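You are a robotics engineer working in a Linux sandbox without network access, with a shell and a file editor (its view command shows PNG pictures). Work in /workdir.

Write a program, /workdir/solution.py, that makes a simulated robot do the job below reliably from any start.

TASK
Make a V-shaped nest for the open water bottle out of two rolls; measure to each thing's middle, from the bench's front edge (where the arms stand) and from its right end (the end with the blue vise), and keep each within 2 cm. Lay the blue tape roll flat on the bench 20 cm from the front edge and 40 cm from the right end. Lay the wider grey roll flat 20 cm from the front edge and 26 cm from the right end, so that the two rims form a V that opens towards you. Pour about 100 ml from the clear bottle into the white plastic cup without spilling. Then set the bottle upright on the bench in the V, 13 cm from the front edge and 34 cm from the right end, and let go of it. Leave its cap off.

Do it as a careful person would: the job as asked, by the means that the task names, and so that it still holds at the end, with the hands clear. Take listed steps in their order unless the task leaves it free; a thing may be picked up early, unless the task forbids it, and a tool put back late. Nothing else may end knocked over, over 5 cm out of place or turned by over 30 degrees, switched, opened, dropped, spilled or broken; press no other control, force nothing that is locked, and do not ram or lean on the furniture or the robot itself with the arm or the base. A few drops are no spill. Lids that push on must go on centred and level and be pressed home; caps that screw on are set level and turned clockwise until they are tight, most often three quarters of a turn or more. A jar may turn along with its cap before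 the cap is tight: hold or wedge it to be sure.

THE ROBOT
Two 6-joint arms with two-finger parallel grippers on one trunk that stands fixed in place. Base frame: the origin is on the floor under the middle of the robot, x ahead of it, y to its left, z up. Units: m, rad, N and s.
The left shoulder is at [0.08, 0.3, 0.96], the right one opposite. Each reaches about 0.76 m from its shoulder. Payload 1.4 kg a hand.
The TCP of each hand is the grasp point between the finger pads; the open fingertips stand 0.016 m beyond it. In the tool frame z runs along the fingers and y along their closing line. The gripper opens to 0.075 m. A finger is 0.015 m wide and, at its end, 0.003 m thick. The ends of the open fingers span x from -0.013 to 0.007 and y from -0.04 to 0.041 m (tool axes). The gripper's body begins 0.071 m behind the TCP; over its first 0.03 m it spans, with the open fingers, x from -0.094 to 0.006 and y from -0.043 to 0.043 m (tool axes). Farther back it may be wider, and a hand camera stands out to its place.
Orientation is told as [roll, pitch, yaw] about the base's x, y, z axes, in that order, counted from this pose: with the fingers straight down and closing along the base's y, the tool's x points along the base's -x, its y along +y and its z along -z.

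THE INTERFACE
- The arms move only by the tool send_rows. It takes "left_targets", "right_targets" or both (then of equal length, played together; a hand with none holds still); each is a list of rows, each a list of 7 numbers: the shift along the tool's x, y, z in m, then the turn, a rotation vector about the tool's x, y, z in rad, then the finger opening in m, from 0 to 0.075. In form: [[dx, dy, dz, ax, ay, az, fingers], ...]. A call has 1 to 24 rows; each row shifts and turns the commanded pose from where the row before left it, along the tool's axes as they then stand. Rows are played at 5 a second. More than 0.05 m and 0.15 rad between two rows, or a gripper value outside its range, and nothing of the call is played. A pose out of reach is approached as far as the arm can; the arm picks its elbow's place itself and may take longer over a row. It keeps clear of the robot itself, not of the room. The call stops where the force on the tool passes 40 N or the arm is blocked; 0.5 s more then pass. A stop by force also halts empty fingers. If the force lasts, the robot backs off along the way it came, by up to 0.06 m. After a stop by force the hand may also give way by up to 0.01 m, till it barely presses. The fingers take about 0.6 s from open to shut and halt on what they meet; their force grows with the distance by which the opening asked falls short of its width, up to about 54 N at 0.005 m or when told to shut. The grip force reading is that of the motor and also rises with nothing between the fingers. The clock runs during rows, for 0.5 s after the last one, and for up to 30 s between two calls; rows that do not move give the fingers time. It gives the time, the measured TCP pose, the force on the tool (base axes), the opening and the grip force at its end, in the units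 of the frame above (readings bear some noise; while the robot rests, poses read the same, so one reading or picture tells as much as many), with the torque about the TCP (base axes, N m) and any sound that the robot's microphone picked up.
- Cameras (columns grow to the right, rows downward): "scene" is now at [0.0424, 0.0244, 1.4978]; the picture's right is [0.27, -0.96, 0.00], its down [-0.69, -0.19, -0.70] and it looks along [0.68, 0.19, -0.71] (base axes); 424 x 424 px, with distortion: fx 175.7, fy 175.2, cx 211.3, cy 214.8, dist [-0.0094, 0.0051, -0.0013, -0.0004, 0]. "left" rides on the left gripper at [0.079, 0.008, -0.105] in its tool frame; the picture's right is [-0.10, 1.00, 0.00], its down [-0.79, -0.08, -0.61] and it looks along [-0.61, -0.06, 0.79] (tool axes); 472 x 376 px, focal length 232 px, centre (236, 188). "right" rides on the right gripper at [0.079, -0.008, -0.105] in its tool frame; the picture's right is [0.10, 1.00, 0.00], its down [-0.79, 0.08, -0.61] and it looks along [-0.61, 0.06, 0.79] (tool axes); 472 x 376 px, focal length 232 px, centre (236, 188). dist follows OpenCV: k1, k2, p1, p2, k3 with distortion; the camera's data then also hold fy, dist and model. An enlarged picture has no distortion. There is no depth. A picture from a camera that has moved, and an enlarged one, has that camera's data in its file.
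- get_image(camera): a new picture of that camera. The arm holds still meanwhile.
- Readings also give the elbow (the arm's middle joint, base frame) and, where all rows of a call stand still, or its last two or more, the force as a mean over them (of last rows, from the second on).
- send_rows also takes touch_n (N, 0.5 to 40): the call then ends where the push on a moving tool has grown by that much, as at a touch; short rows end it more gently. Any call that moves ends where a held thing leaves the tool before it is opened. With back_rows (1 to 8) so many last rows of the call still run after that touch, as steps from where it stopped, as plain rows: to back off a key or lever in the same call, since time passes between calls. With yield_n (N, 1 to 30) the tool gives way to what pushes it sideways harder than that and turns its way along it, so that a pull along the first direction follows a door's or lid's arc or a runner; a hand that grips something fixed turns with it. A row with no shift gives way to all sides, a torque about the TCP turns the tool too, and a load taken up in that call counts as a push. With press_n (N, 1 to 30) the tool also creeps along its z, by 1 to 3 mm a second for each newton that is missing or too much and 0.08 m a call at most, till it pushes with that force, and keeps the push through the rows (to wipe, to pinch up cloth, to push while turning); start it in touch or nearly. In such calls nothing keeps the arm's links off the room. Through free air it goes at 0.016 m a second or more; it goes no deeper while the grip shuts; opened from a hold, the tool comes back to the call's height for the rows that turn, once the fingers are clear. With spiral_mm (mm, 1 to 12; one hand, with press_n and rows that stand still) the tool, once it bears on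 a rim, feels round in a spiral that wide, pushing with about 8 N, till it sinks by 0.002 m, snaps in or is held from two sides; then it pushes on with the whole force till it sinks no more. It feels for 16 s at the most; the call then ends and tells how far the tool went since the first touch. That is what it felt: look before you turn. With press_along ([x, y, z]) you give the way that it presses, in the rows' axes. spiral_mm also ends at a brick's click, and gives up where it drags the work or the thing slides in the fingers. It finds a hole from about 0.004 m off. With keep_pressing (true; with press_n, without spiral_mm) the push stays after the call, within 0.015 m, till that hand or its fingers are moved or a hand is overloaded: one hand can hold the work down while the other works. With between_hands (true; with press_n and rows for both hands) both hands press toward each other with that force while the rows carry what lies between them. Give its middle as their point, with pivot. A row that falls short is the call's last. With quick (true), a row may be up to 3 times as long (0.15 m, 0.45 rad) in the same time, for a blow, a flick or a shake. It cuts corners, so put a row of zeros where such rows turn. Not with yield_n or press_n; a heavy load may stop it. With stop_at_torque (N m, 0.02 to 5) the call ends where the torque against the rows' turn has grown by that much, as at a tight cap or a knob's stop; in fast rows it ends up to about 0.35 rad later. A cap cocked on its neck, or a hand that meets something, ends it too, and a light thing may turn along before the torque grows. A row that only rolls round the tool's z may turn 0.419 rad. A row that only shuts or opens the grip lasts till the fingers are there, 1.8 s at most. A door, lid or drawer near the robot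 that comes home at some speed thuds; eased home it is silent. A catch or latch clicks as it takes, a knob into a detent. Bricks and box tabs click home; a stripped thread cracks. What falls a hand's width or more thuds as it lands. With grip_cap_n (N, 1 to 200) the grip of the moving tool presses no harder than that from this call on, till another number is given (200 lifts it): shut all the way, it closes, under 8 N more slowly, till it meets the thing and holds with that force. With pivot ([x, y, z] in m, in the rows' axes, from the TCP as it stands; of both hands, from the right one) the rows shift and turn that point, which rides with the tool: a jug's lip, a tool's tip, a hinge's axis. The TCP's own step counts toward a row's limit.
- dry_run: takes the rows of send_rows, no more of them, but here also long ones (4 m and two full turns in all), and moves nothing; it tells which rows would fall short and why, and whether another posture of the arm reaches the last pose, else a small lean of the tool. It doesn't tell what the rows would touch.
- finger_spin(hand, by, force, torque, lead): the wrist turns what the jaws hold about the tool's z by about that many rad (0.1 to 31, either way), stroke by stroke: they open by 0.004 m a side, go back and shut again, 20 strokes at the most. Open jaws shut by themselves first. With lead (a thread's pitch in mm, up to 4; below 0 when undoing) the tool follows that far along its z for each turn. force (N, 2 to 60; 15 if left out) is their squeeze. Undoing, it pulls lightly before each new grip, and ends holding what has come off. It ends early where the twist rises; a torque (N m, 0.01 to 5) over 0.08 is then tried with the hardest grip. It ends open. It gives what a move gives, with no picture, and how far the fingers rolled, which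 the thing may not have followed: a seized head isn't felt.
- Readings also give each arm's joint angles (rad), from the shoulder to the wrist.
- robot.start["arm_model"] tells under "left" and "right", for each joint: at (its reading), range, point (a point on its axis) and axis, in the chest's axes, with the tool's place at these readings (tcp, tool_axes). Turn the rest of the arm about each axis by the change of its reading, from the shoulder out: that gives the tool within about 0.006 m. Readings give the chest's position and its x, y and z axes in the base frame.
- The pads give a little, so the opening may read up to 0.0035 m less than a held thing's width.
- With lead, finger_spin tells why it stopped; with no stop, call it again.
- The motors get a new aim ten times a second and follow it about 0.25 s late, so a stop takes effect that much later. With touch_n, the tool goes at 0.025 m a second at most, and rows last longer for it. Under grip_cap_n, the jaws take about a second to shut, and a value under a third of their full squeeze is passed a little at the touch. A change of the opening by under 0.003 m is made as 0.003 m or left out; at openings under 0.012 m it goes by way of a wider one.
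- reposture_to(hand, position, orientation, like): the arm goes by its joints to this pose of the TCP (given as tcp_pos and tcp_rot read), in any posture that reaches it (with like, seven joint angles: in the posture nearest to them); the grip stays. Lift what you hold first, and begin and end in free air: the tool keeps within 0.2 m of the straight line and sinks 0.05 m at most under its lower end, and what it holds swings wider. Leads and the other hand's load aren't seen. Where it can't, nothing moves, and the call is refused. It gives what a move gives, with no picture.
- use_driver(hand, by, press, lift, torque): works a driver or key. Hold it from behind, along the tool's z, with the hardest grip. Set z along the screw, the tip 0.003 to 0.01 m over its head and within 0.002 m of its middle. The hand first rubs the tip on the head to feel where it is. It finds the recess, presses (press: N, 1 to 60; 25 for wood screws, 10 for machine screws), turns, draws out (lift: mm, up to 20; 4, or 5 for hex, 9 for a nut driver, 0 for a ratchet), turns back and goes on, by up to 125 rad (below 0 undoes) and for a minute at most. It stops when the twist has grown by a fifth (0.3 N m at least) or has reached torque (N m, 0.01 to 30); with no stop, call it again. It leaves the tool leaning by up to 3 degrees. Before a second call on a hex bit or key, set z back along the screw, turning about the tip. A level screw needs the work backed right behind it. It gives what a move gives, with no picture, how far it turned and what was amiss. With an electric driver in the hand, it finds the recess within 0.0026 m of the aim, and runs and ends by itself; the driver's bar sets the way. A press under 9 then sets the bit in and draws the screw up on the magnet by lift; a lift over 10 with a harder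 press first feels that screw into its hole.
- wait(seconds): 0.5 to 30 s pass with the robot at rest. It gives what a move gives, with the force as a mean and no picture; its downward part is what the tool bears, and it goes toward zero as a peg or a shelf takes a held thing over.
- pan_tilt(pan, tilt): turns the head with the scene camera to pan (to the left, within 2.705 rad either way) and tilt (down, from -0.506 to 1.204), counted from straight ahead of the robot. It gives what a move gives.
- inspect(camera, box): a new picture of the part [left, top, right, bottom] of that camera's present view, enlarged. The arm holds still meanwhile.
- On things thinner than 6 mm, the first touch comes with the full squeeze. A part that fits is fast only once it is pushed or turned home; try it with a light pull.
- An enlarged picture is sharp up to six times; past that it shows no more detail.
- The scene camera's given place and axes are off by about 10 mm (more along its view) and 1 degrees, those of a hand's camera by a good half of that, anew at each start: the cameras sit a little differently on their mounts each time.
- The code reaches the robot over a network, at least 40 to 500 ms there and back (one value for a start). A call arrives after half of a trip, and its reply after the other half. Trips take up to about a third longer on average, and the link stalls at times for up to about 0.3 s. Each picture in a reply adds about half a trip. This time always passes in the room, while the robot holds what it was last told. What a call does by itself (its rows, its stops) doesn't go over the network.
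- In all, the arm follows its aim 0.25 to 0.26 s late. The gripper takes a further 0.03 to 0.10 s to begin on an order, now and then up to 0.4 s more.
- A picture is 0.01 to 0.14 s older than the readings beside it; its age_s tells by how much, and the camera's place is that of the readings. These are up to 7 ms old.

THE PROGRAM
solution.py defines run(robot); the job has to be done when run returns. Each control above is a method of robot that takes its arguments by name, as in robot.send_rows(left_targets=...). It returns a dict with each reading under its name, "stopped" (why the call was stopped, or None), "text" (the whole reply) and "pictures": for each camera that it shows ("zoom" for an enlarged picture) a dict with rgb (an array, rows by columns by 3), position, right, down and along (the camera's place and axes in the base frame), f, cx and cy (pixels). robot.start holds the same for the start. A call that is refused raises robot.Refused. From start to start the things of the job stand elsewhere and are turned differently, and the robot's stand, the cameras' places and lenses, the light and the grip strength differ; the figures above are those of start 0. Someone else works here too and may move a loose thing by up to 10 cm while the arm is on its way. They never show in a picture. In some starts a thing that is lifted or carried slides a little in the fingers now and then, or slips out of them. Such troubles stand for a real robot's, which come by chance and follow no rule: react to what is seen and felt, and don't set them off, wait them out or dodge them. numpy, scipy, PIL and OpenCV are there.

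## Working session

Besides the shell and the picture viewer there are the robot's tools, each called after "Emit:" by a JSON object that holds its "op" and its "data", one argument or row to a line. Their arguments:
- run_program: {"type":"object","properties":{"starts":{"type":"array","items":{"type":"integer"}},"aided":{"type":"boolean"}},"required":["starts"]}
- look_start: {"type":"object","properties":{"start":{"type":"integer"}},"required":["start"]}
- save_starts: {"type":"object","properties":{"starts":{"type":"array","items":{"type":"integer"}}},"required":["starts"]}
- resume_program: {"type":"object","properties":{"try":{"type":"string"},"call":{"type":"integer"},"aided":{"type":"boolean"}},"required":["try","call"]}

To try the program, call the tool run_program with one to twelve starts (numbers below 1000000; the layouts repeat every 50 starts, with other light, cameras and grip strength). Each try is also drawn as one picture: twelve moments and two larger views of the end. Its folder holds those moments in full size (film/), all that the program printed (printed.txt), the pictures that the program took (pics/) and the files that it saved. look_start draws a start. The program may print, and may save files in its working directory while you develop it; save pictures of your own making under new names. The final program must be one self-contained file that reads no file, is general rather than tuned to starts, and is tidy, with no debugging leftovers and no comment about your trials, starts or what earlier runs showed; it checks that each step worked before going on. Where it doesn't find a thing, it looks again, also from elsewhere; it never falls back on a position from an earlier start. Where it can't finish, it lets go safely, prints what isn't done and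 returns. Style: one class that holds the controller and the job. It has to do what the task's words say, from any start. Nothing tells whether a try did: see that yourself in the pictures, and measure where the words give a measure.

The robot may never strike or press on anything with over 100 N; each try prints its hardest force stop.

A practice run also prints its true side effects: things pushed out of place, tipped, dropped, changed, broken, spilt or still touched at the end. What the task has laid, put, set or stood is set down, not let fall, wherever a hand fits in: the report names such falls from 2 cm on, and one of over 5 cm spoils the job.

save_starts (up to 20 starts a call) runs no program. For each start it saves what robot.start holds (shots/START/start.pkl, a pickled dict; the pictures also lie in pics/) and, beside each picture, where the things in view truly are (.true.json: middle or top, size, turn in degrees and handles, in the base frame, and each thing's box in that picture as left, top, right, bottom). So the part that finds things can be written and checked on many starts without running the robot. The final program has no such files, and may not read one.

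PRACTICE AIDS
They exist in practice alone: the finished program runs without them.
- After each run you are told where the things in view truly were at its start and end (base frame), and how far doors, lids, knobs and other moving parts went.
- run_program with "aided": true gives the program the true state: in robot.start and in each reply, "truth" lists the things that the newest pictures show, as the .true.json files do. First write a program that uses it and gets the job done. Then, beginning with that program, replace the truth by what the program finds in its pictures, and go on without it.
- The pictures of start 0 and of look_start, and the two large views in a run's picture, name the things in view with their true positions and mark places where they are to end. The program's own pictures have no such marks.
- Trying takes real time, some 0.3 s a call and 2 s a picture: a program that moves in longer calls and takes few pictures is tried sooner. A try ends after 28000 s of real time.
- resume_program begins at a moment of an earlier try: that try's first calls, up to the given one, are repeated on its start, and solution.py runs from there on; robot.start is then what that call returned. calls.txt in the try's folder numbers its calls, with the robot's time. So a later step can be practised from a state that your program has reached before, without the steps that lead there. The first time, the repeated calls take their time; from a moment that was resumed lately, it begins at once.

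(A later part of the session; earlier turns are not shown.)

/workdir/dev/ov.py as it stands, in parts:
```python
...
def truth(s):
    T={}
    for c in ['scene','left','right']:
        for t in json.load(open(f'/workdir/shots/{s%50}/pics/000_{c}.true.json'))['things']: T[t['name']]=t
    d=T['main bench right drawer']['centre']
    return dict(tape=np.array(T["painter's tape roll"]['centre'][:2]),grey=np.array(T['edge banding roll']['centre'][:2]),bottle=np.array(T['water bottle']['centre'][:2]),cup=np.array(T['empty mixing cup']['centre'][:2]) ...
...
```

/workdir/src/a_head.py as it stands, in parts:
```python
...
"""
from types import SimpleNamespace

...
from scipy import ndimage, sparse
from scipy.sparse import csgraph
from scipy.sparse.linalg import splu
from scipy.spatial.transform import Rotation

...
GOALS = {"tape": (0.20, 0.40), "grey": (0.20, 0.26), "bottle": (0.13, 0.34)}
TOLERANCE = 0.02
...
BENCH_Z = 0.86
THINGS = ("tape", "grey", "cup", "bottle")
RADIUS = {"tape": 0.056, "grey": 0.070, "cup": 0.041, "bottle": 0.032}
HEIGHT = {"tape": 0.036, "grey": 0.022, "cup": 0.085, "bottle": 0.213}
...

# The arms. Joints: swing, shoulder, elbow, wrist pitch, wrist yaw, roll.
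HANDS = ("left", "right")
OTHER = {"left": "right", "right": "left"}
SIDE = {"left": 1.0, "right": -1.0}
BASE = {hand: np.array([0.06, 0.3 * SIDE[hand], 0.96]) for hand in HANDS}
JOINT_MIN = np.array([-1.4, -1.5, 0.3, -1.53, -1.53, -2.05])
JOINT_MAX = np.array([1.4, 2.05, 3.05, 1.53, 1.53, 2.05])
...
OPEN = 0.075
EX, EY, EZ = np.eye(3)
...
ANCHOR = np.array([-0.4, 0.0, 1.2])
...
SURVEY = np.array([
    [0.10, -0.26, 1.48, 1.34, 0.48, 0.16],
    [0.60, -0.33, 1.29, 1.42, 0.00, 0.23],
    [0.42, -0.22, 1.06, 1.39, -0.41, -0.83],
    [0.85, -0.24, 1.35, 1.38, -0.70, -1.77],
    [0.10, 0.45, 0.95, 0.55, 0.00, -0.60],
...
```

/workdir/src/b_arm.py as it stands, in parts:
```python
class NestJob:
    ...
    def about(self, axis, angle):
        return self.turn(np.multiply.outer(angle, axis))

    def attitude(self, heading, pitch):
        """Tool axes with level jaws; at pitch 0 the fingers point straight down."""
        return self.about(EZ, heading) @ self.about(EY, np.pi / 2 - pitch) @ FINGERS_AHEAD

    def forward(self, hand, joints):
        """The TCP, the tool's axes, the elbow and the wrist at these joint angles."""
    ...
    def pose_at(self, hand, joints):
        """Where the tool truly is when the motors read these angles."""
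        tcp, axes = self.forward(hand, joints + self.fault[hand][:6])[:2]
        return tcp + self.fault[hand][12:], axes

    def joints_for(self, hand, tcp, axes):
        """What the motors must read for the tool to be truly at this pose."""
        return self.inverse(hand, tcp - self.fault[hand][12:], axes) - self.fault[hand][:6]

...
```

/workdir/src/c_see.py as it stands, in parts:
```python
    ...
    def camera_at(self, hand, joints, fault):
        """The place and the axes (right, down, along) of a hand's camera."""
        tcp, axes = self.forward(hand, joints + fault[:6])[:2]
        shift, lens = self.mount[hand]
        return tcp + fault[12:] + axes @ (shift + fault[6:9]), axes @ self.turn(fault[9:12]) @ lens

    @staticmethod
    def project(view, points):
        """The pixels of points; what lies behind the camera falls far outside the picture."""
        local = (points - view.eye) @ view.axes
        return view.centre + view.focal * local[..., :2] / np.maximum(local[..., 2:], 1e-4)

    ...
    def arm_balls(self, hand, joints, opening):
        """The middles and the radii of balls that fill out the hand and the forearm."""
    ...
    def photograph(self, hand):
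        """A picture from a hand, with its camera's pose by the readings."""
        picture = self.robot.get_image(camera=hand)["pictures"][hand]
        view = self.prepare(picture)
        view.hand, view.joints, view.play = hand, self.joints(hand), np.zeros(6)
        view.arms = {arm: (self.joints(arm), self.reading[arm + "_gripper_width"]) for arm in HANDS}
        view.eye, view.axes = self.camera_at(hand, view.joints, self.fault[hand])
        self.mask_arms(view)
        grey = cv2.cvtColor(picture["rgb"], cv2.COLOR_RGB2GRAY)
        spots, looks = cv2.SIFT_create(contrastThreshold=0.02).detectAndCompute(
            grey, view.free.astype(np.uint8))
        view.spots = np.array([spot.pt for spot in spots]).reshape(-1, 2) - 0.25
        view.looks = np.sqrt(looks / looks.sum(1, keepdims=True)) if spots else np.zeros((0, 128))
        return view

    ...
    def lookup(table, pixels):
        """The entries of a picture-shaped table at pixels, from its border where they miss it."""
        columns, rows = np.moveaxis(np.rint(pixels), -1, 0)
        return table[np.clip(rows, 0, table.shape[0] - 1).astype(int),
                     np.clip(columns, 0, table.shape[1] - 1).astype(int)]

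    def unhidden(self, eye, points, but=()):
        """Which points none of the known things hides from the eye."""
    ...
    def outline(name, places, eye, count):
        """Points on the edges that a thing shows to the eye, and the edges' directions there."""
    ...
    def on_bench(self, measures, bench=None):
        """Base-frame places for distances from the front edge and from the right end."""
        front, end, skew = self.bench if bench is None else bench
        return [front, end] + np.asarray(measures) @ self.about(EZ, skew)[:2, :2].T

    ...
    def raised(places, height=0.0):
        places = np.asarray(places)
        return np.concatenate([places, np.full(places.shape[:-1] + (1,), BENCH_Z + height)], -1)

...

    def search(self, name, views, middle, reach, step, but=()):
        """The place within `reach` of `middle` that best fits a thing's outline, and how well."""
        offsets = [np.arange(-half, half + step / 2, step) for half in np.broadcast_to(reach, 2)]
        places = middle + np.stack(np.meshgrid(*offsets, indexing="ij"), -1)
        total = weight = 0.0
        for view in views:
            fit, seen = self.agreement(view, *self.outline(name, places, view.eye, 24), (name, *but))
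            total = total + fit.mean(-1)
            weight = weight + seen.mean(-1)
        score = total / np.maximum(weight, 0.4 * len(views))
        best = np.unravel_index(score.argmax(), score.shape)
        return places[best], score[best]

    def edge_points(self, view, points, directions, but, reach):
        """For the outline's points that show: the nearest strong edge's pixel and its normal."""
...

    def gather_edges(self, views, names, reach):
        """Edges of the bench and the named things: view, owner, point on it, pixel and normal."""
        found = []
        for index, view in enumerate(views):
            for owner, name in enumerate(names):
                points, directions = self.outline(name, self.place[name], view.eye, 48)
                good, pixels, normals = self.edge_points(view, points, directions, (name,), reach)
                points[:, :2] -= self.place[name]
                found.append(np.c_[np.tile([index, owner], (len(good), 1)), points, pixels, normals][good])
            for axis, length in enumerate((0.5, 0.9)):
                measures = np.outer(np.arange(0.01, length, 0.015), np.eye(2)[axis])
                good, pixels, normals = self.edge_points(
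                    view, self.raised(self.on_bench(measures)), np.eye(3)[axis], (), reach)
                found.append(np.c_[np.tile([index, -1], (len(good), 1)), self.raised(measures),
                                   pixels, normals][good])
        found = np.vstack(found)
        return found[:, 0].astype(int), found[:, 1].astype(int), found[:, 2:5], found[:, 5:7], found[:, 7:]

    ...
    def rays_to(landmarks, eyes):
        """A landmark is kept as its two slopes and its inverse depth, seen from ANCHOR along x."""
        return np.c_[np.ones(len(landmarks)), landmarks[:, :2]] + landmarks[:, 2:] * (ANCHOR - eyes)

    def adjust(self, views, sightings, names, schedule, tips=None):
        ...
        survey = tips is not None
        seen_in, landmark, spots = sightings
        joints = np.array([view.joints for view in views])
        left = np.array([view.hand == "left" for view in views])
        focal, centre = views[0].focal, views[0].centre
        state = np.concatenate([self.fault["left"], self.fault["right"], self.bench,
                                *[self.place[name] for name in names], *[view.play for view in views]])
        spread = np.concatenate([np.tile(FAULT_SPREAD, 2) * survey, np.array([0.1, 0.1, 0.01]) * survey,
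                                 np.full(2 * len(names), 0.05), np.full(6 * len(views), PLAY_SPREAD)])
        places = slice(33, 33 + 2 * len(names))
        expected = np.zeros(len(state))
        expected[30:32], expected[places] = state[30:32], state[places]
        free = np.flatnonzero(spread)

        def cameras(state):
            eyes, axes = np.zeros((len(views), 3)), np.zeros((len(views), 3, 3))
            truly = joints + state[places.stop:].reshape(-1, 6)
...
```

View /workdir/pics/a.png

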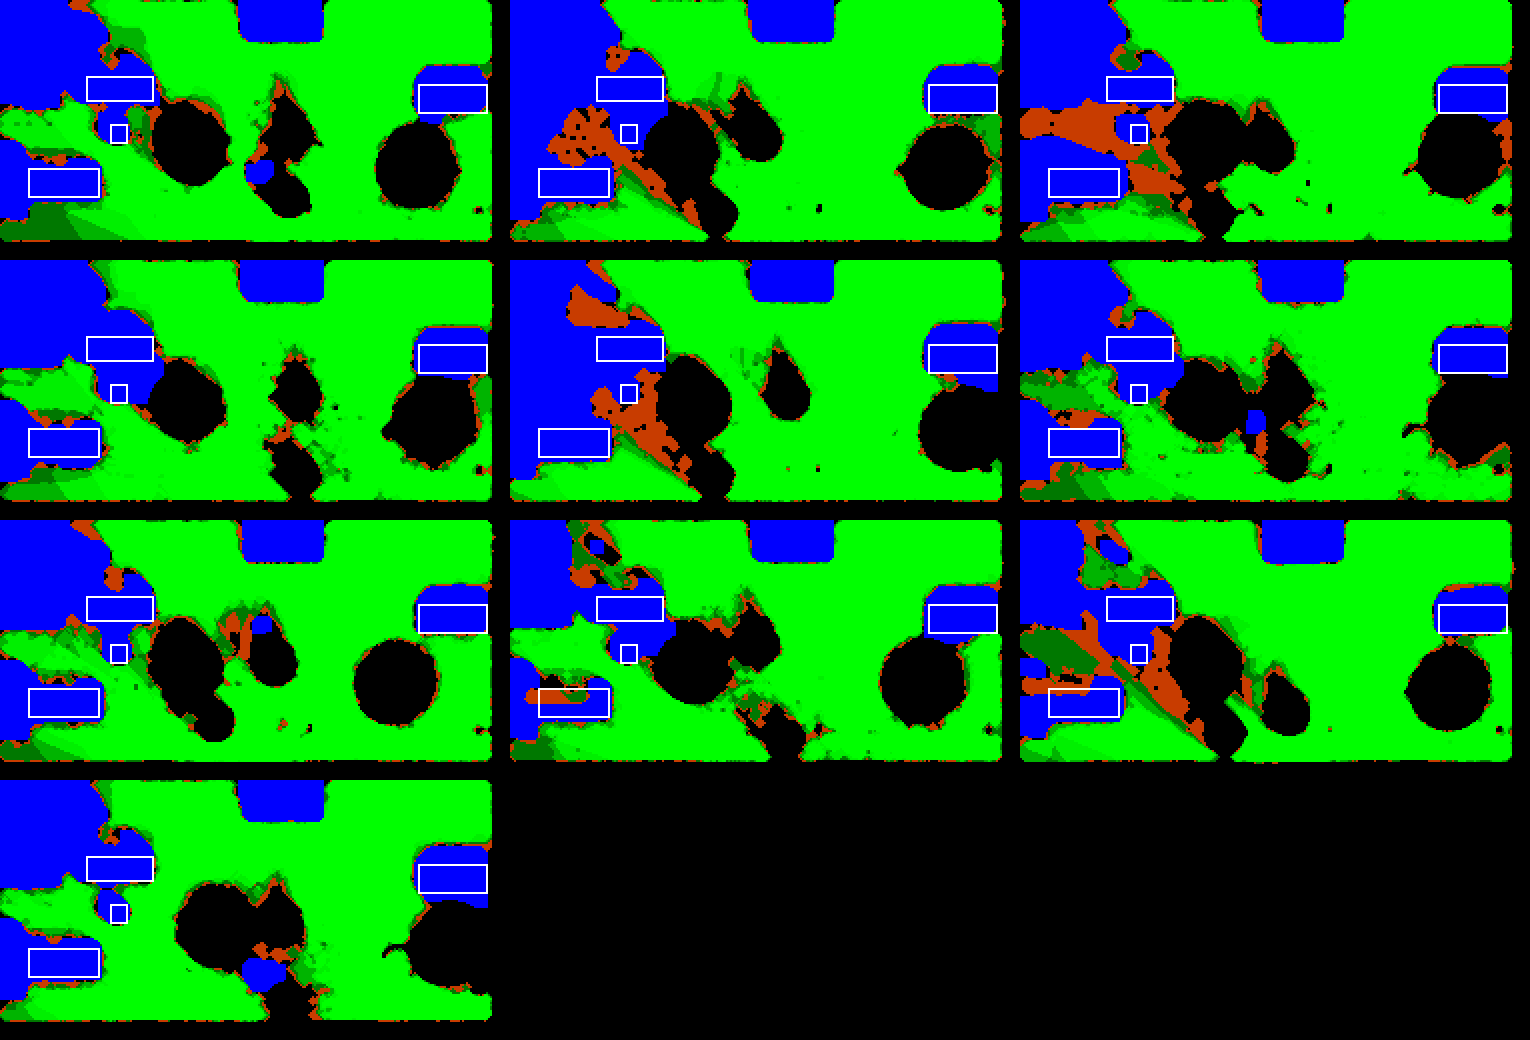

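```bash
cd /workdir
python - <<'EOF'
p='src/c_see.py'; s=open(p).read()
# details (zoom) in gather_edges
old=s[s.index("    def gather_edges"):s.index("            for axis, length in enumerate((0.5, 0.9))")]
new='''    def gather_edges(self, views, names, reach):
        """Edges of the bench and the named things: view, owner, point on it, pixel and normal."""
        found = []
        for index, view in enumerate(views):
            for owner, name in enumerate(names):
                close = view.close_ups.get(name, view)
                close.eye, close.axes, zoom = view.eye, view.axes, close.focal / view.focal
                points, directions = self.outline(name, self.place[name], view.eye, 48)
                good, pixels, normals = self.edge_points(close, points, directions, (name,),
                                                         reach * zoom ** 0.6)
                pixels = view.centre + (pixels - close.centre) / zoom
                points[:, :2] -= self.place[name]
                found.append(np.c_[np.tile([index, owner], (len(good), 1)), points, pixels, normals][good])
'''
s=s.replace(old,new)
s=s.replace('''view.hand, view.joints, view.play = hand, self.joints(hand), np.zeros(6)''','''view.hand, view.joints, view.play, view.close_ups = hand, self.joints(hand), np.zeros(6), {}''')
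s=s.replace('''    @staticmethod
    def prepare(picture):''','''    def close_up(self, view, name):
        """An enlarged picture of a thing, taken while the camera is still where it took the view."""
        pixels = self.project(view, self.outline(name, self.place[name], view.eye, 24)[0])
        frame = np.array(view.free.shape[::-1])
        size = frame * np.clip(1.25 * (np.ptp(pixels, axis=0) / frame).max(), 1 / 6, 1)
        corner = np.clip((pixels.min(0) + pixels.max(0) - size) / 2, 0, frame - size)
        box = np.concatenate([corner, corner + size]).astype(int).tolist()
        close = self.prepare(self.robot.inspect(camera=view.hand, box=box)["pictures"]["zoom"])
        grid = np.stack(np.indices(close.grain.shape)[::-1], -1)
        close.free = self.lookup(view.free, view.centre + (grid - close.centre) * view.focal / close.focal)
        close.free[[0, -1]] = close.free[:, [0, -1]] = False
        close.eye, close.axes = view.eye, view.axes
        return close

    @staticmethod
    def prepare(picture):''')
s=s.replace('''np.full(2 * len(names), 0.05)''','''np.full(2 * len(names), 0.05 if survey else 0.004)''')
s=s.replace('''    def search(self, name, views, middle, reach, step, but=()):
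        """The place within `reach` of `middle` that best fits a thing's outline, and how well."""''','''    def search(self, name, views, middle, reach, step, but=()):
        """The place within `reach` of `middle` that best fits a thing's outline, and how well."""''')
s+='''
    def map_clutter(self, views):
        """Map how far each spot of the bench is from stuff that has no part in the job."""
        measures = np.stack(np.indices(MAP_SHAPE), -1) * MAP_STEP
        points = self.raised(self.on_bench(measures))
        bare = (measures < 0.02).any(-1)
        for view in views:
            pixels = self.project(view, points)
            flat = np.log(cv2.remap(view.image, np.float32(pixels), None, cv2.INTER_LINEAR) + 20)
            detail = np.linalg.norm(cv2.Laplacian(cv2.GaussianBlur(flat, (0, 0), 0.8), -1), axis=2)
            plain = (self.lookup(view.free, pixels) & self.unhidden(view.eye, points)
                     & (ndimage.maximum_filter(detail, 2) < 0.025))
            if plain.any():
                hue = flat[..., ::2] - flat[..., 1:2]
                plain &= np.linalg.norm(hue - np.median(hue[plain], axis=0), axis=2) < 0.25
                bare |= self.large_patches(ndimage.binary_opening(plain, iterations=2), 0.013)
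        for name, place in self.place.items():
            bare |= np.linalg.norm(points[..., :2] - place, axis=2) < RADIUS[name] + 0.025
        clutter = self.large_patches(ndimage.binary_opening(~bare, np.ones((7, 7))), 0.005)
        self.clutter = ndimage.distance_transform_edt(~clutter) * MAP_STEP

    @staticmethod
    def large_patches(marked, area):
        patches = ndimage.label(marked)[0]
        return marked & (np.bincount(patches.ravel())[patches] * MAP_STEP ** 2 > area)

    def sightings_in(self, views):
        """The landmarks of the survey that show in later views, in the form that `track` gives."""
        looks, landmarks = self.looks
        found = [np.zeros((0, 4))]
        for index, view in enumerate(views):
            pixels = self.project(view, view.eye + self.rays_to(self.landmarks, view.eye))[landmarks]
            near = np.abs(view.spots[:, None] - pixels).max(2) < 10
            alike = near * (view.looks @ looks.T)
            good = alike.max(1) > 0.9
            found.append(np.c_[np.full(len(good), index), landmarks[alike.argmax(1)], view.spots][good])
        found = np.vstack(found)
        return found[:, 0].astype(int), found[:, 1].astype(int), found[:, 2:]

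    def keep_fixed_landmarks(self, misses):
        """Forget the sightings that fit badly, and those of the things that will be moved."""
        looks, landmarks = self.looks
        points = ANCHOR + self.rays_to(self.landmarks, ANCHOR) / np.maximum(self.landmarks[:, 2:], 1e-3)
        fixed = np.bincount(landmarks, misses < 1) >= 3
        for name, place in self.place.items():
            fixed &= np.linalg.norm(points[:, :2] - place, axis=1) > RADIUS[name] + 0.03
        keep = fixed[landmarks] & (misses < 1)
        self.looks = looks[keep], landmarks[keep]
'''
open(p,'w').write(s)
p='src/a_head.py'; s=open(p).read()
s=s.replace('''THINGS = (''','''LIPPING = 0.004  # the strip on the top's front edge, which the measures leave out
MAP_SHAPE, MAP_STEP = (125, 250), 0.004
CLUTTER_HEIGHT = 0.045
THINGS = (''')
s=s.replace('''# The arms. Joints''','''# How each thing is held: how far from its middle and how high, the jaws' opening before and their
# width and force on it, its weight, the tool's pitches in degrees (best first), and the way in as
# steps (back, up) from there. Rolls and cup are pinched by the wall.
FROM_ABOVE = ((0.04, 0.065), (0.0, 0.055), (0.0, 0.0))
FROM_BEHIND = ((0.085, 0.025), (0.06, 0.0), (0.0, 0.0))
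HOLDS = {
    "tape": SimpleNamespace(wall=0.047, height=0.022, opening=0.05, width=0.021, force=40, weight=1.0,
                            pitches=(42, 35, 48, 28, 54, 60), way=FROM_ABOVE),
    "grey": SimpleNamespace(wall=0.049, height=0.019, opening=0.07, width=0.040, force=50, weight=1.5,
                            pitches=(32, 40, 25, 47, 54), way=FROM_ABOVE),
    "cup": SimpleNamespace(wall=0.0395, height=0.072, opening=0.04, width=0.0055, force=20, weight=0.2,
                           pitches=(45, 52, 36, 58, 64), way=FROM_ABOVE),
    "bottle": SimpleNamespace(wall=0.0, height=0.105, opening=0.075, width=0.062, force=40, weight=4.0,
                              pitches=(80, 73, 66, 58, 50), way=FROM_BEHIND),
}
LIFT = 0.012
ROOM = 0.008

# The arms. Joints''')
open(p,'w').write(s)
EOF
cat > src/d_plan.py <<'EOF'

    # ------------------------------------------------------------------ planning

    def measures(self, places):
        """The distances of base-frame places from the front edge and from the right end."""
        return (places - self.bench[:2]) @ self.about(EZ, self.bench[2])[:2, :2]

    def gaps(self, middles, radii, but=()):
        """How far the nearest of some balls is from the clutter and the things on the bench."""
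        places, rise = middles[..., :2], middles[..., 2] - BENCH_Z
        aside = self.lookup(self.clutter, self.measures(places)[..., ::-1] / MAP_STEP)
        gap = np.hypot(aside, np.maximum(rise - CLUTTER_HEIGHT, 0))
        for name, place in self.place.items():
            if name not in but:
                aside = np.linalg.norm(places - place, axis=-1) - RADIUS[name]
                apart = np.hypot(np.maximum(aside, 0), np.maximum(rise - HEIGHT[name], 0))
                gap = np.minimum(gap, apart - 0.008 * (name == "bottle"))
        return (gap - radii).min(-1)

    def elbow_room(self, name, places, but=()):
        """How far a thing that stood at these places would be from all else, and from the edges."""
        measures = self.measures(places)
        room = np.minimum(self.lookup(self.clutter, measures[..., ::-1] / MAP_STEP) + 0.01,
                          measures.min(-1) + RADIUS[name] / 2)
        for other, place in self.place.items():
            if other != name and other not in but:
                room = np.minimum(room, np.linalg.norm(places - place, axis=-1) - RADIUS[other])
        return room - RADIUS[name]

    @staticmethod
    def ease(joints):
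        """How far a posture is from the joints' ends, from a straight arm and from a folded one."""
        return (np.minimum(joints - JOINT_MIN, JOINT_MAX - joints) - [0.06, 0.06, 0.15, 0.06, 0.06, 0.06]).min(-1)

    def airspace(self, hand, joints, others):
        """How far an empty hand is from the bench, all on it, the trunk and the other arm's postures."""
        middles, radii = self.arm_balls(hand, joints, OPEN)
        theirs, their_radii = self.arm_balls(OTHER[hand], np.atleast_2d(others), OPEN)
        apart = cKDTree(theirs.reshape(-1, 3)).query(middles, distance_upper_bound=0.25)[0] - their_radii.max()
        trunk = np.linalg.norm(middles[..., :2], axis=-1) - 0.17
        fixed = np.minimum(np.minimum(apart, trunk), middles[..., 2] - BENCH_Z)
        return np.minimum(self.gaps(middles, radii), (fixed - radii).min(-1))

    def postures(self, hand, count):
        """The survey's postures, followed by random ones."""
        drawn = self.random.uniform([-0.5, -0.8, 0.5, -0.3, -1.3, -1.95], [1.1, 1.0, 2.3, 1.45, 1.3, 1.95], (count, 6))
        return np.vstack([SURVEY, drawn]) * ([-1, 1, 1, 1, -1, -1] if hand == "left" else 1)

    def route(self, hand, goal):
        """A posture by way of which an empty hand gets to the goal through free air."""
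        start, other = self.aim[hand], self.aim[OTHER[hand]]
        middle = (start + goal) / 2
        vias = np.vstack([middle, self.postures(hand, 100), *[
            centre + self.random.normal(0, 0.25, (60, 6)) for centre in (start, middle, goal)]])
        vias = vias[self.ease(vias) > -0.1]
        paths = np.concatenate([np.linspace(start, vias, 12, axis=1), np.linspace(vias, goal, 12, axis=1)], 1)
        tcp = self.forward(hand, paths)[0]
        from_ends = [np.linalg.norm(tcp - tcp[:, end, None], axis=2) for end in (0, -1)]
        room = self.airspace(hand, paths, other)
        wanted = np.minimum(np.minimum(room[:, :1] + from_ends[0] / 5, room[:, -1:] + from_ends[1] / 5), 0.04)
        lack = (wanted - room).max(1)
        if lack.min() > 0.02:
            raise RuntimeError("there is no free way for the %s hand" % hand)
        return vias[(np.linalg.norm(np.diff(paths, axis=1), axis=2).sum(1) + 300 * lack).argmin()]

    def station(self, hand, points, name, busy, steep=0.5):
        """A posture whose camera sees the points past the other arm, which will pass the `busy`
        postures and end in the last one. `steep` is the least sine of the line of sight."""
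        joints = np.vstack([self.aim[hand], self.postures(hand, 20000)])
        liking = np.full(len(joints), 1.0)
        liking[:1 + len(SURVEY)] = [1.5] + [1.4] * len(SURVEY)
        eyes, axes = self.camera_at(hand, joints, self.fault[hand])
        rays = points.mean(0) - eyes
        distance = np.linalg.norm(rays, axis=1)
        right, down, along = np.einsum("ni,nij->jn", rays, axes)
        keep = np.flatnonzero((np.abs(right) < 0.75 * along) & (-0.6 * along < down) & (down < -0.12 * along)
                              & (-rays[:, 2] > steep * distance) & (distance > 0.22))
        keep = keep[self.airspace(hand, joints[keep], busy) > 0.04]
        middles, radii = self.arm_balls(OTHER[hand], busy[-1], OPEN)
        if self.held and self.held.name == "bottle":
            middles, radii = (np.concatenate(both) for both in zip((middles, radii), self.bottle_balls(self.held, busy[-1])))
        scores = []
        for index in keep:
            sight = eyes[index] - points
            share = np.clip(((middles[:, None] - points) * sight).sum(2) / (sight ** 2).sum(1), 0, 1)
            clear = np.linalg.norm(points + share[..., None] * sight - middles[:, None], axis=2) > radii[:, None]
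            seen = clear.all(0) & self.unhidden(eyes[index], points, (name, self.held and self.held.name))
            local = self.rays_to(self.landmarks, eyes[index]) @ axes[index]
            marks = (np.abs(local[:, :2]) < [1.0, 0.7] * local[:, 2:]).all(1).sum()
            scores.append(liking[index] * seen.mean() ** 2 * min(marks / 300, 1) / (distance[index] + 0.3))
        if not np.any(scores):
            raise RuntimeError("the %s camera gets no view of the %s" % (hand, name))
        return joints[keep[np.argmax(scores)]]

    def grips(self, name):
        """The ways to hold a thing, each with a cost."""
        hold = HOLDS[name]
        for hand, turn, side in product(HANDS, np.radians(range(-60, 61, 12)), (1, -1) if hold.wall else (0,)):
            for rank, pitch in enumerate(np.radians(hold.pitches)):
                ahead = 0.015 * abs(side) * (np.tan(pitch) - 0.9)
                yield SimpleNamespace(name=name, hand=hand, turn=turn, pitch=pitch, origin=self.place[name],
                                      offset=np.array([ahead, side * hold.wall, hold.height]),
                                      cost=0.15 * rank + 0.8 * abs(turn))

    def holding(self, grip, places, lift=0.0, back=0.0, tilt=0.0):
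        """The postures that hold a thing at these places, or stand back from that.

        The tool swings with the arm, save with the cup, which must not be turned. A tilt turns it
        about the level line through the TCP that points ahead."""
        places, lift, back = np.asarray(places), np.asarray(lift)[..., None], np.asarray(back)[..., None]
        level = self.about(EZ, self.heading(grip, places))
        tcp = self.raised(places) + level @ grip.offset + lift * EZ - back * level[..., 0]
        axes = level @ self.about(EX, tilt) @ self.attitude(0.0, grip.pitch)
        return self.joints_for(grip.hand, tcp, axes)

    @staticmethod
    def heading(grip, places):
        x, y = np.moveaxis((grip.origin if grip.name == "cup" else places) - BASE[grip.hand][:2], -1, 0)
        return np.arctan2(y, x) + grip.turn

    def way_in(self, grip, place, count=7):
        """The postures from a stand-off to the hold."""
        steps = np.array(HOLDS[grip.name].way)
        back, lift = (np.interp(np.linspace(0, 2, count), range(3), part) for part in steps.T)
        return self.holding(grip, place, lift, back)

    def bottle_balls(self, grip, joints):
        """Balls that fill out the bottle in the hand."""
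        tcp, axes = self.pose_at(grip.hand, joints)
        heights, radii = BOTTLE_BALLS.T
        local = (np.outer(heights, EZ) - grip.offset) @ self.attitude(0.0, grip.pitch)
        return tcp[..., None, :] + local @ np.swapaxes(axes, -1, -2), radii

    def strain(self, grip, joints, opening, but):
        """A cost for postures: it grows near things and near the joints' ends, and is infinite there."""
        room = self.gaps(*self.arm_balls(grip.hand, joints, opening), (grip.name, *but))
        ease = self.ease(joints)
        return np.where((room < ROOM) | (ease < 0), np.inf, np.exp((ROOM - room) / 0.008) * 2 + np.exp(-ease / 0.1))

    def carry_way(self, grip, start, goal, but=()):
        """Places that lead a held thing round the others, just above the bench, and their cost."""
        if np.linalg.norm(goal - start) < 0.02:
            return np.array([start, goal]), 0.0
        corner = goal - 0.01 * np.floor(self.measures(goal) / 0.01)
        places = (corner + 0.01 * np.stack(np.indices((42, 92)), -1)).reshape(-1, 2)
        first, last = (np.linalg.norm(places - end, axis=1).argmin() for end in (start, goal))
        room = self.elbow_room(grip.name, places, but)
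        from_ends = np.minimum(*(np.linalg.norm(places - end, axis=1) for end in (start, goal)))
        free = np.flatnonzero(room > np.minimum(from_ends / 2 - 0.008, ROOM))
        cost = np.full(len(places), np.inf)
        cost[free] = 1 + 8 * np.exp(-room[free] / 0.01) + self.strain(
            grip, self.holding(grip, places[free], LIFT), HOLDS[grip.name].width, but)
        free = np.flatnonzero(np.isfinite(cost))
        one, two = free[cKDTree(places[free]).query_pairs(0.023, output_type="ndarray").T]
        lengths = np.linalg.norm(places[one] - places[two], axis=1) * (cost[one] + cost[two]) / 2
        graph = sparse.csr_matrix((lengths, (one, two)), (len(places),) * 2)
        totals, before = csgraph.dijkstra(graph, False, last, True)
        if np.isinf(totals[first]):
            return None, np.inf
        way = [start]
        node = before[first]
        while node >= 0:
            way.append(places[node])
            node = before[node]
        return np.array(way), totals[first]

    def plan_carry(self, name, goal, but=()):
        """The best grip and way to bring a thing to the goal, if the things in `but` were gone."""
        start, grips, plans = self.place[name], [], []
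        if self.elbow_room(name, goal, but) < -0.002:
            return None
        for grip in self.grips(name):
            joints = np.vstack([self.way_in(grip, start), self.way_in(grip, goal)])
            if self.ease(joints).min() > 0:
                grip.cost += self.strain(grip, joints, HOLDS[name].opening, but).max()
                grips.append(grip)
        for grip in sorted(grips, key=lambda grip: grip.cost)[:12]:
            if np.isfinite(grip.cost) and len(plans) < 3:
                way, cost = self.carry_way(grip, start, goal, but)
                if way is not None:
                    passes = np.vstack([self.way_in(grip, start), self.holding(grip, way, LIFT),
                                        self.way_in(grip, goal)])
                    plans.append(SimpleNamespace(grip=grip, way=way, passes=passes, cost=grip.cost + cost))
        return min(plans, key=lambda plan: plan.cost, default=None)

    def plan_pour(self, but=()):
        """The best grip and way to bring the bottle beside the cup and tilt it there."""
        start, options = self.place["bottle"], []
        for grip in self.grips("bottle"):
            way_in = self.way_in(grip, start)
            if self.ease(way_in).min() > 0:
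                grip.cost += self.strain(grip, way_in, OPEN, but).max()
                for side, higher in product((1, -1), (0.0, 0.015, 0.03)):
                    joints = self.pouring(grip, side, higher, np.radians(range(0, 96, 5)))
                    room = self.gaps(*self.bottle_balls(grip, joints), ("bottle", *but)).min()
                    if room > 0.004 and self.elbow_room("bottle", self.pour_place(grip, side), but) > ROOM:
                        cost = self.strain(grip, joints, HOLDS["bottle"].width, but).max() + 40 * higher
                        options.append((grip.cost + cost + (side != SIDE[grip.hand]), grip, side, higher, joints))
        for cost, grip, side, higher, joints in sorted(options, key=lambda option: option[0])[:12]:
            way = self.carry_way(grip, start, self.pour_place(grip, side), but)[0]
            if np.isfinite(cost) and way is not None:
                passes = np.vstack([self.way_in(grip, start), self.holding(grip, way, LIFT), joints])
                return SimpleNamespace(grip=grip, way=way, passes=passes, side=side, higher=higher, cost=cost)
        return None

    def pour_place(self, grip, side):
        """Where the bottle is held to pour: square to the hand's heading, left of the cup for side 1."""
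        place = self.place["cup"]
        for _ in range(5):
            place = self.place["cup"] + side * POUR_REACH * self.about(EZ, self.heading(grip, place))[:2, 1]
        return place

    def pouring(self, grip, side, higher, tilts):
        """The postures that tilt the bottle towards the cup."""
        lift = higher + np.interp(np.degrees(tilts), (0, 8, 45, 70), (LIFT, 0.022, 0.02, 0.012))
        return self.holding(grip, self.pour_place(grip, side), lift, tilt=side * np.asarray(tilts))

    def plan_parking(self, name, plan, but):
        """A plan that takes a thing out of the way of another plan, and off the rolls' places."""
        grip, here = plan.grip, self.place[name]
        places = self.on_bench(np.stack(np.indices((17, 45)), -1).reshape(-1, 2) * 0.02 + 0.05)
        middles, radii = self.arm_balls(grip.hand, plan.passes, HOLDS[grip.name].opening)
        low = middles[..., 2] - radii < BENCH_Z + HEIGHT[name] + 0.03
        discs = [np.c_[middles[low, :2], np.broadcast_to(radii, low.shape)[low]],
                 np.c_[plan.way, np.full(len(plan.way), RADIUS[grip.name])]]
        discs += [[[*self.final[other], RADIUS[other]]] for other in THINGS if other not in (name, "bottle")]
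        discs = np.vstack(discs)
        room = (np.linalg.norm(places[:, None] - discs[:, :2], axis=2) - discs[:, 2]).min(1) - RADIUS[name]
        room = np.minimum(room, self.elbow_room(name, places) + 0.01)
        cost = np.linalg.norm(places - here, axis=1) + 0.15 * np.exp(-(room - 0.025) / 0.02)
        cost[(room < 0.025) | (np.linalg.norm(places - here, axis=1) < 0.02)] = np.inf
        for _ in range(10):
            best = cost.argmin()
            parking = np.isfinite(cost[best]) and self.plan_carry(name, places[best], but)
            if parking:
                return parking
            cost[np.linalg.norm(places - places[best], axis=1) < 0.05] = np.inf
        return None

    def arrange(self, fixed):
        """Share out the leeway: the final places, with the `fixed` things left where they are.

        Gives the places and the least slack that they leave to any limit or between two things."""
        anchors = np.array([self.cup_home if name == "cup" else self.goal(name) for name in THINGS])
        limits = np.array([self.cup_leeway if name == "cup" else TOLERANCE for name in THINGS])
        radii = np.array([RADIUS[name] for name in THINGS])
        loose = np.array([name not in fixed for name in THINGS])
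        one, two = np.triu_indices(len(THINGS), 1)
        counts = np.concatenate([loose, loose[one] | loose[two]])

        def laid_out(shifts):
            return np.where(loose[:, None], anchors + shifts.reshape(-1, 2) / 1000, [self.place[name] for name in THINGS])

        def slack(shifts):
            places = laid_out(shifts)
            return np.concatenate([limits - np.linalg.norm(places - anchors, axis=1),
                                   np.linalg.norm(places[one] - places[two], axis=1) - radii[one] - radii[two]])[counts]

        def cost(shifts):
            return np.logaddexp.reduce(np.append(-slack(shifts) / 0.0015, -5.0)) + ((shifts / 1000 / np.repeat(limits, 2)) ** 2).sum() * 0.5

        tries = [minimize(cost, np.outer(limits * 800 * (limits > TOLERANCE), [np.cos(angle), np.sin(angle)]).ravel())
                 for angle in np.radians([0, 90, 180, 270])]
        best = min(tries, key=lambda result: result.fun).x
        return dict(zip(THINGS, laid_out(best))), slack(best).min(initial=1.0)

    def goal(self, name):
        return self.on_bench(np.add(GOALS[name], [LIPPING, 0]))
EOF
python - <<'EOF'
p='/workdir/src/a_head.py'; s=open(p).read()
s=s.replace("from types import","from itertools import product\nfrom types import").replace("from scipy.sparse import csgraph","from scipy.optimize import minimize\nfrom scipy.sparse import csgraph").replace("from scipy.spatial.transform","from scipy.spatial import cKDTree\nfrom scipy.spatial.transform")
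s=s.replace("LIFT = 0.012\n","LIFT = 0.012\nPOUR_REACH = 0.127\nBOTTLE_BALLS = np.array([[0.012, 0.034], [0.045, 0.034], [0.08, 0.034], [0.115, 0.034], [0.145, 0.032],\n                         [0.175, 0.022], [0.2, 0.016]])\n")
open(p,'w').write(s)
EOF
python - <<'EOF'
import sys; sys.path.insert(0,'/workdir/dev')
from off import *
for s in range(50):
    T=truth(s); c=T['cup']-T['corner']+[.0023,0]; d=np.linalg.norm(c-[.2,.4]); print(s,c.round(3),round(d,4),end=' | ')
EOF
```

```text
0 [0.224 0.415] 0.0286 | 1 [0.215 0.497] 0.0982 | 2 [0.194 0.493] 0.0932 | 3 [0.221 0.4  ] 0.0213 | 4 [0.217 0.439] 0.0427 | 5 [0.229 0.461] 0.0677 | 6 [0.204 0.449] 0.0492 | 7 [0.229 0.425] 0.0385 | 8 [0.242 0.502] 0.1104 | 9 [0.105 0.46 ] 0.1121 | 10 [0.16  0.508] 0.1151 | 11 [0.201 0.434] 0.034 | 12 [0.249 0.473] 0.0881 | 13 [0.23  0.433] 0.0448 | 14 [0.248 0.459] 0.0762 | 15 [0.233 0.453] 0.0626 | 16 [0.205 0.481] 0.0812 | 17 [0.212 0.47 ] 0.0711 | 18 [0.249 0.499] 0.1106 | 19 [0.235 0.439] 0.0526 | 20 [0.211 0.45 ] 0.0513 | 21 [0.226 0.469] 0.0738 | 22 [0.206 0.471] 0.0713 | 23 [0.247 0.43 ] 0.056 | 24 [0.19  0.476] 0.0766 | 25 [0.239 0.433] 0.0513 | 26 [0.168 0.473] 0.0796 | 27 [0.222 0.476] 0.0792 | 28 [0.206 0.474] 0.0743 | 29 [0.174 0.463] 0.068 | 30 [0.241 0.391] 0.0423 | 31 [0.247 0.44 ] 0.0619 | 32 [0.19 0.45] 0.0509 | 33 [0.235 0.462] 0.0713 | 34 [0.1   0.444] 0.109 | 35 [0.213 0.49 ] 0.091 | 36 [0.243 0.49 ] 0.0999 | 37 [0.214 0.492] 0.0931 | 38 [0.246 0.42 ] 0.0504 | 39 [0.25  0.409] 0.0511 | 40 [0.195 0.485] 0.0851 | 41 [0.195 0.488] 0.0881 | 42 [0.245 0.464] 0.0784 | 43 [0.242 0.458] 0.0718 | 44 [0.21  0.474] 0.0747 | 45 [0.223 0.441] 0.0472 | 46 [0.2  0.45] 0.05 | 47 [0.229 0.479] 0.0843 | 48 [0.23 0.47] 0.0763 | 49 [0.141 0.455] 0.0804 | 
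```

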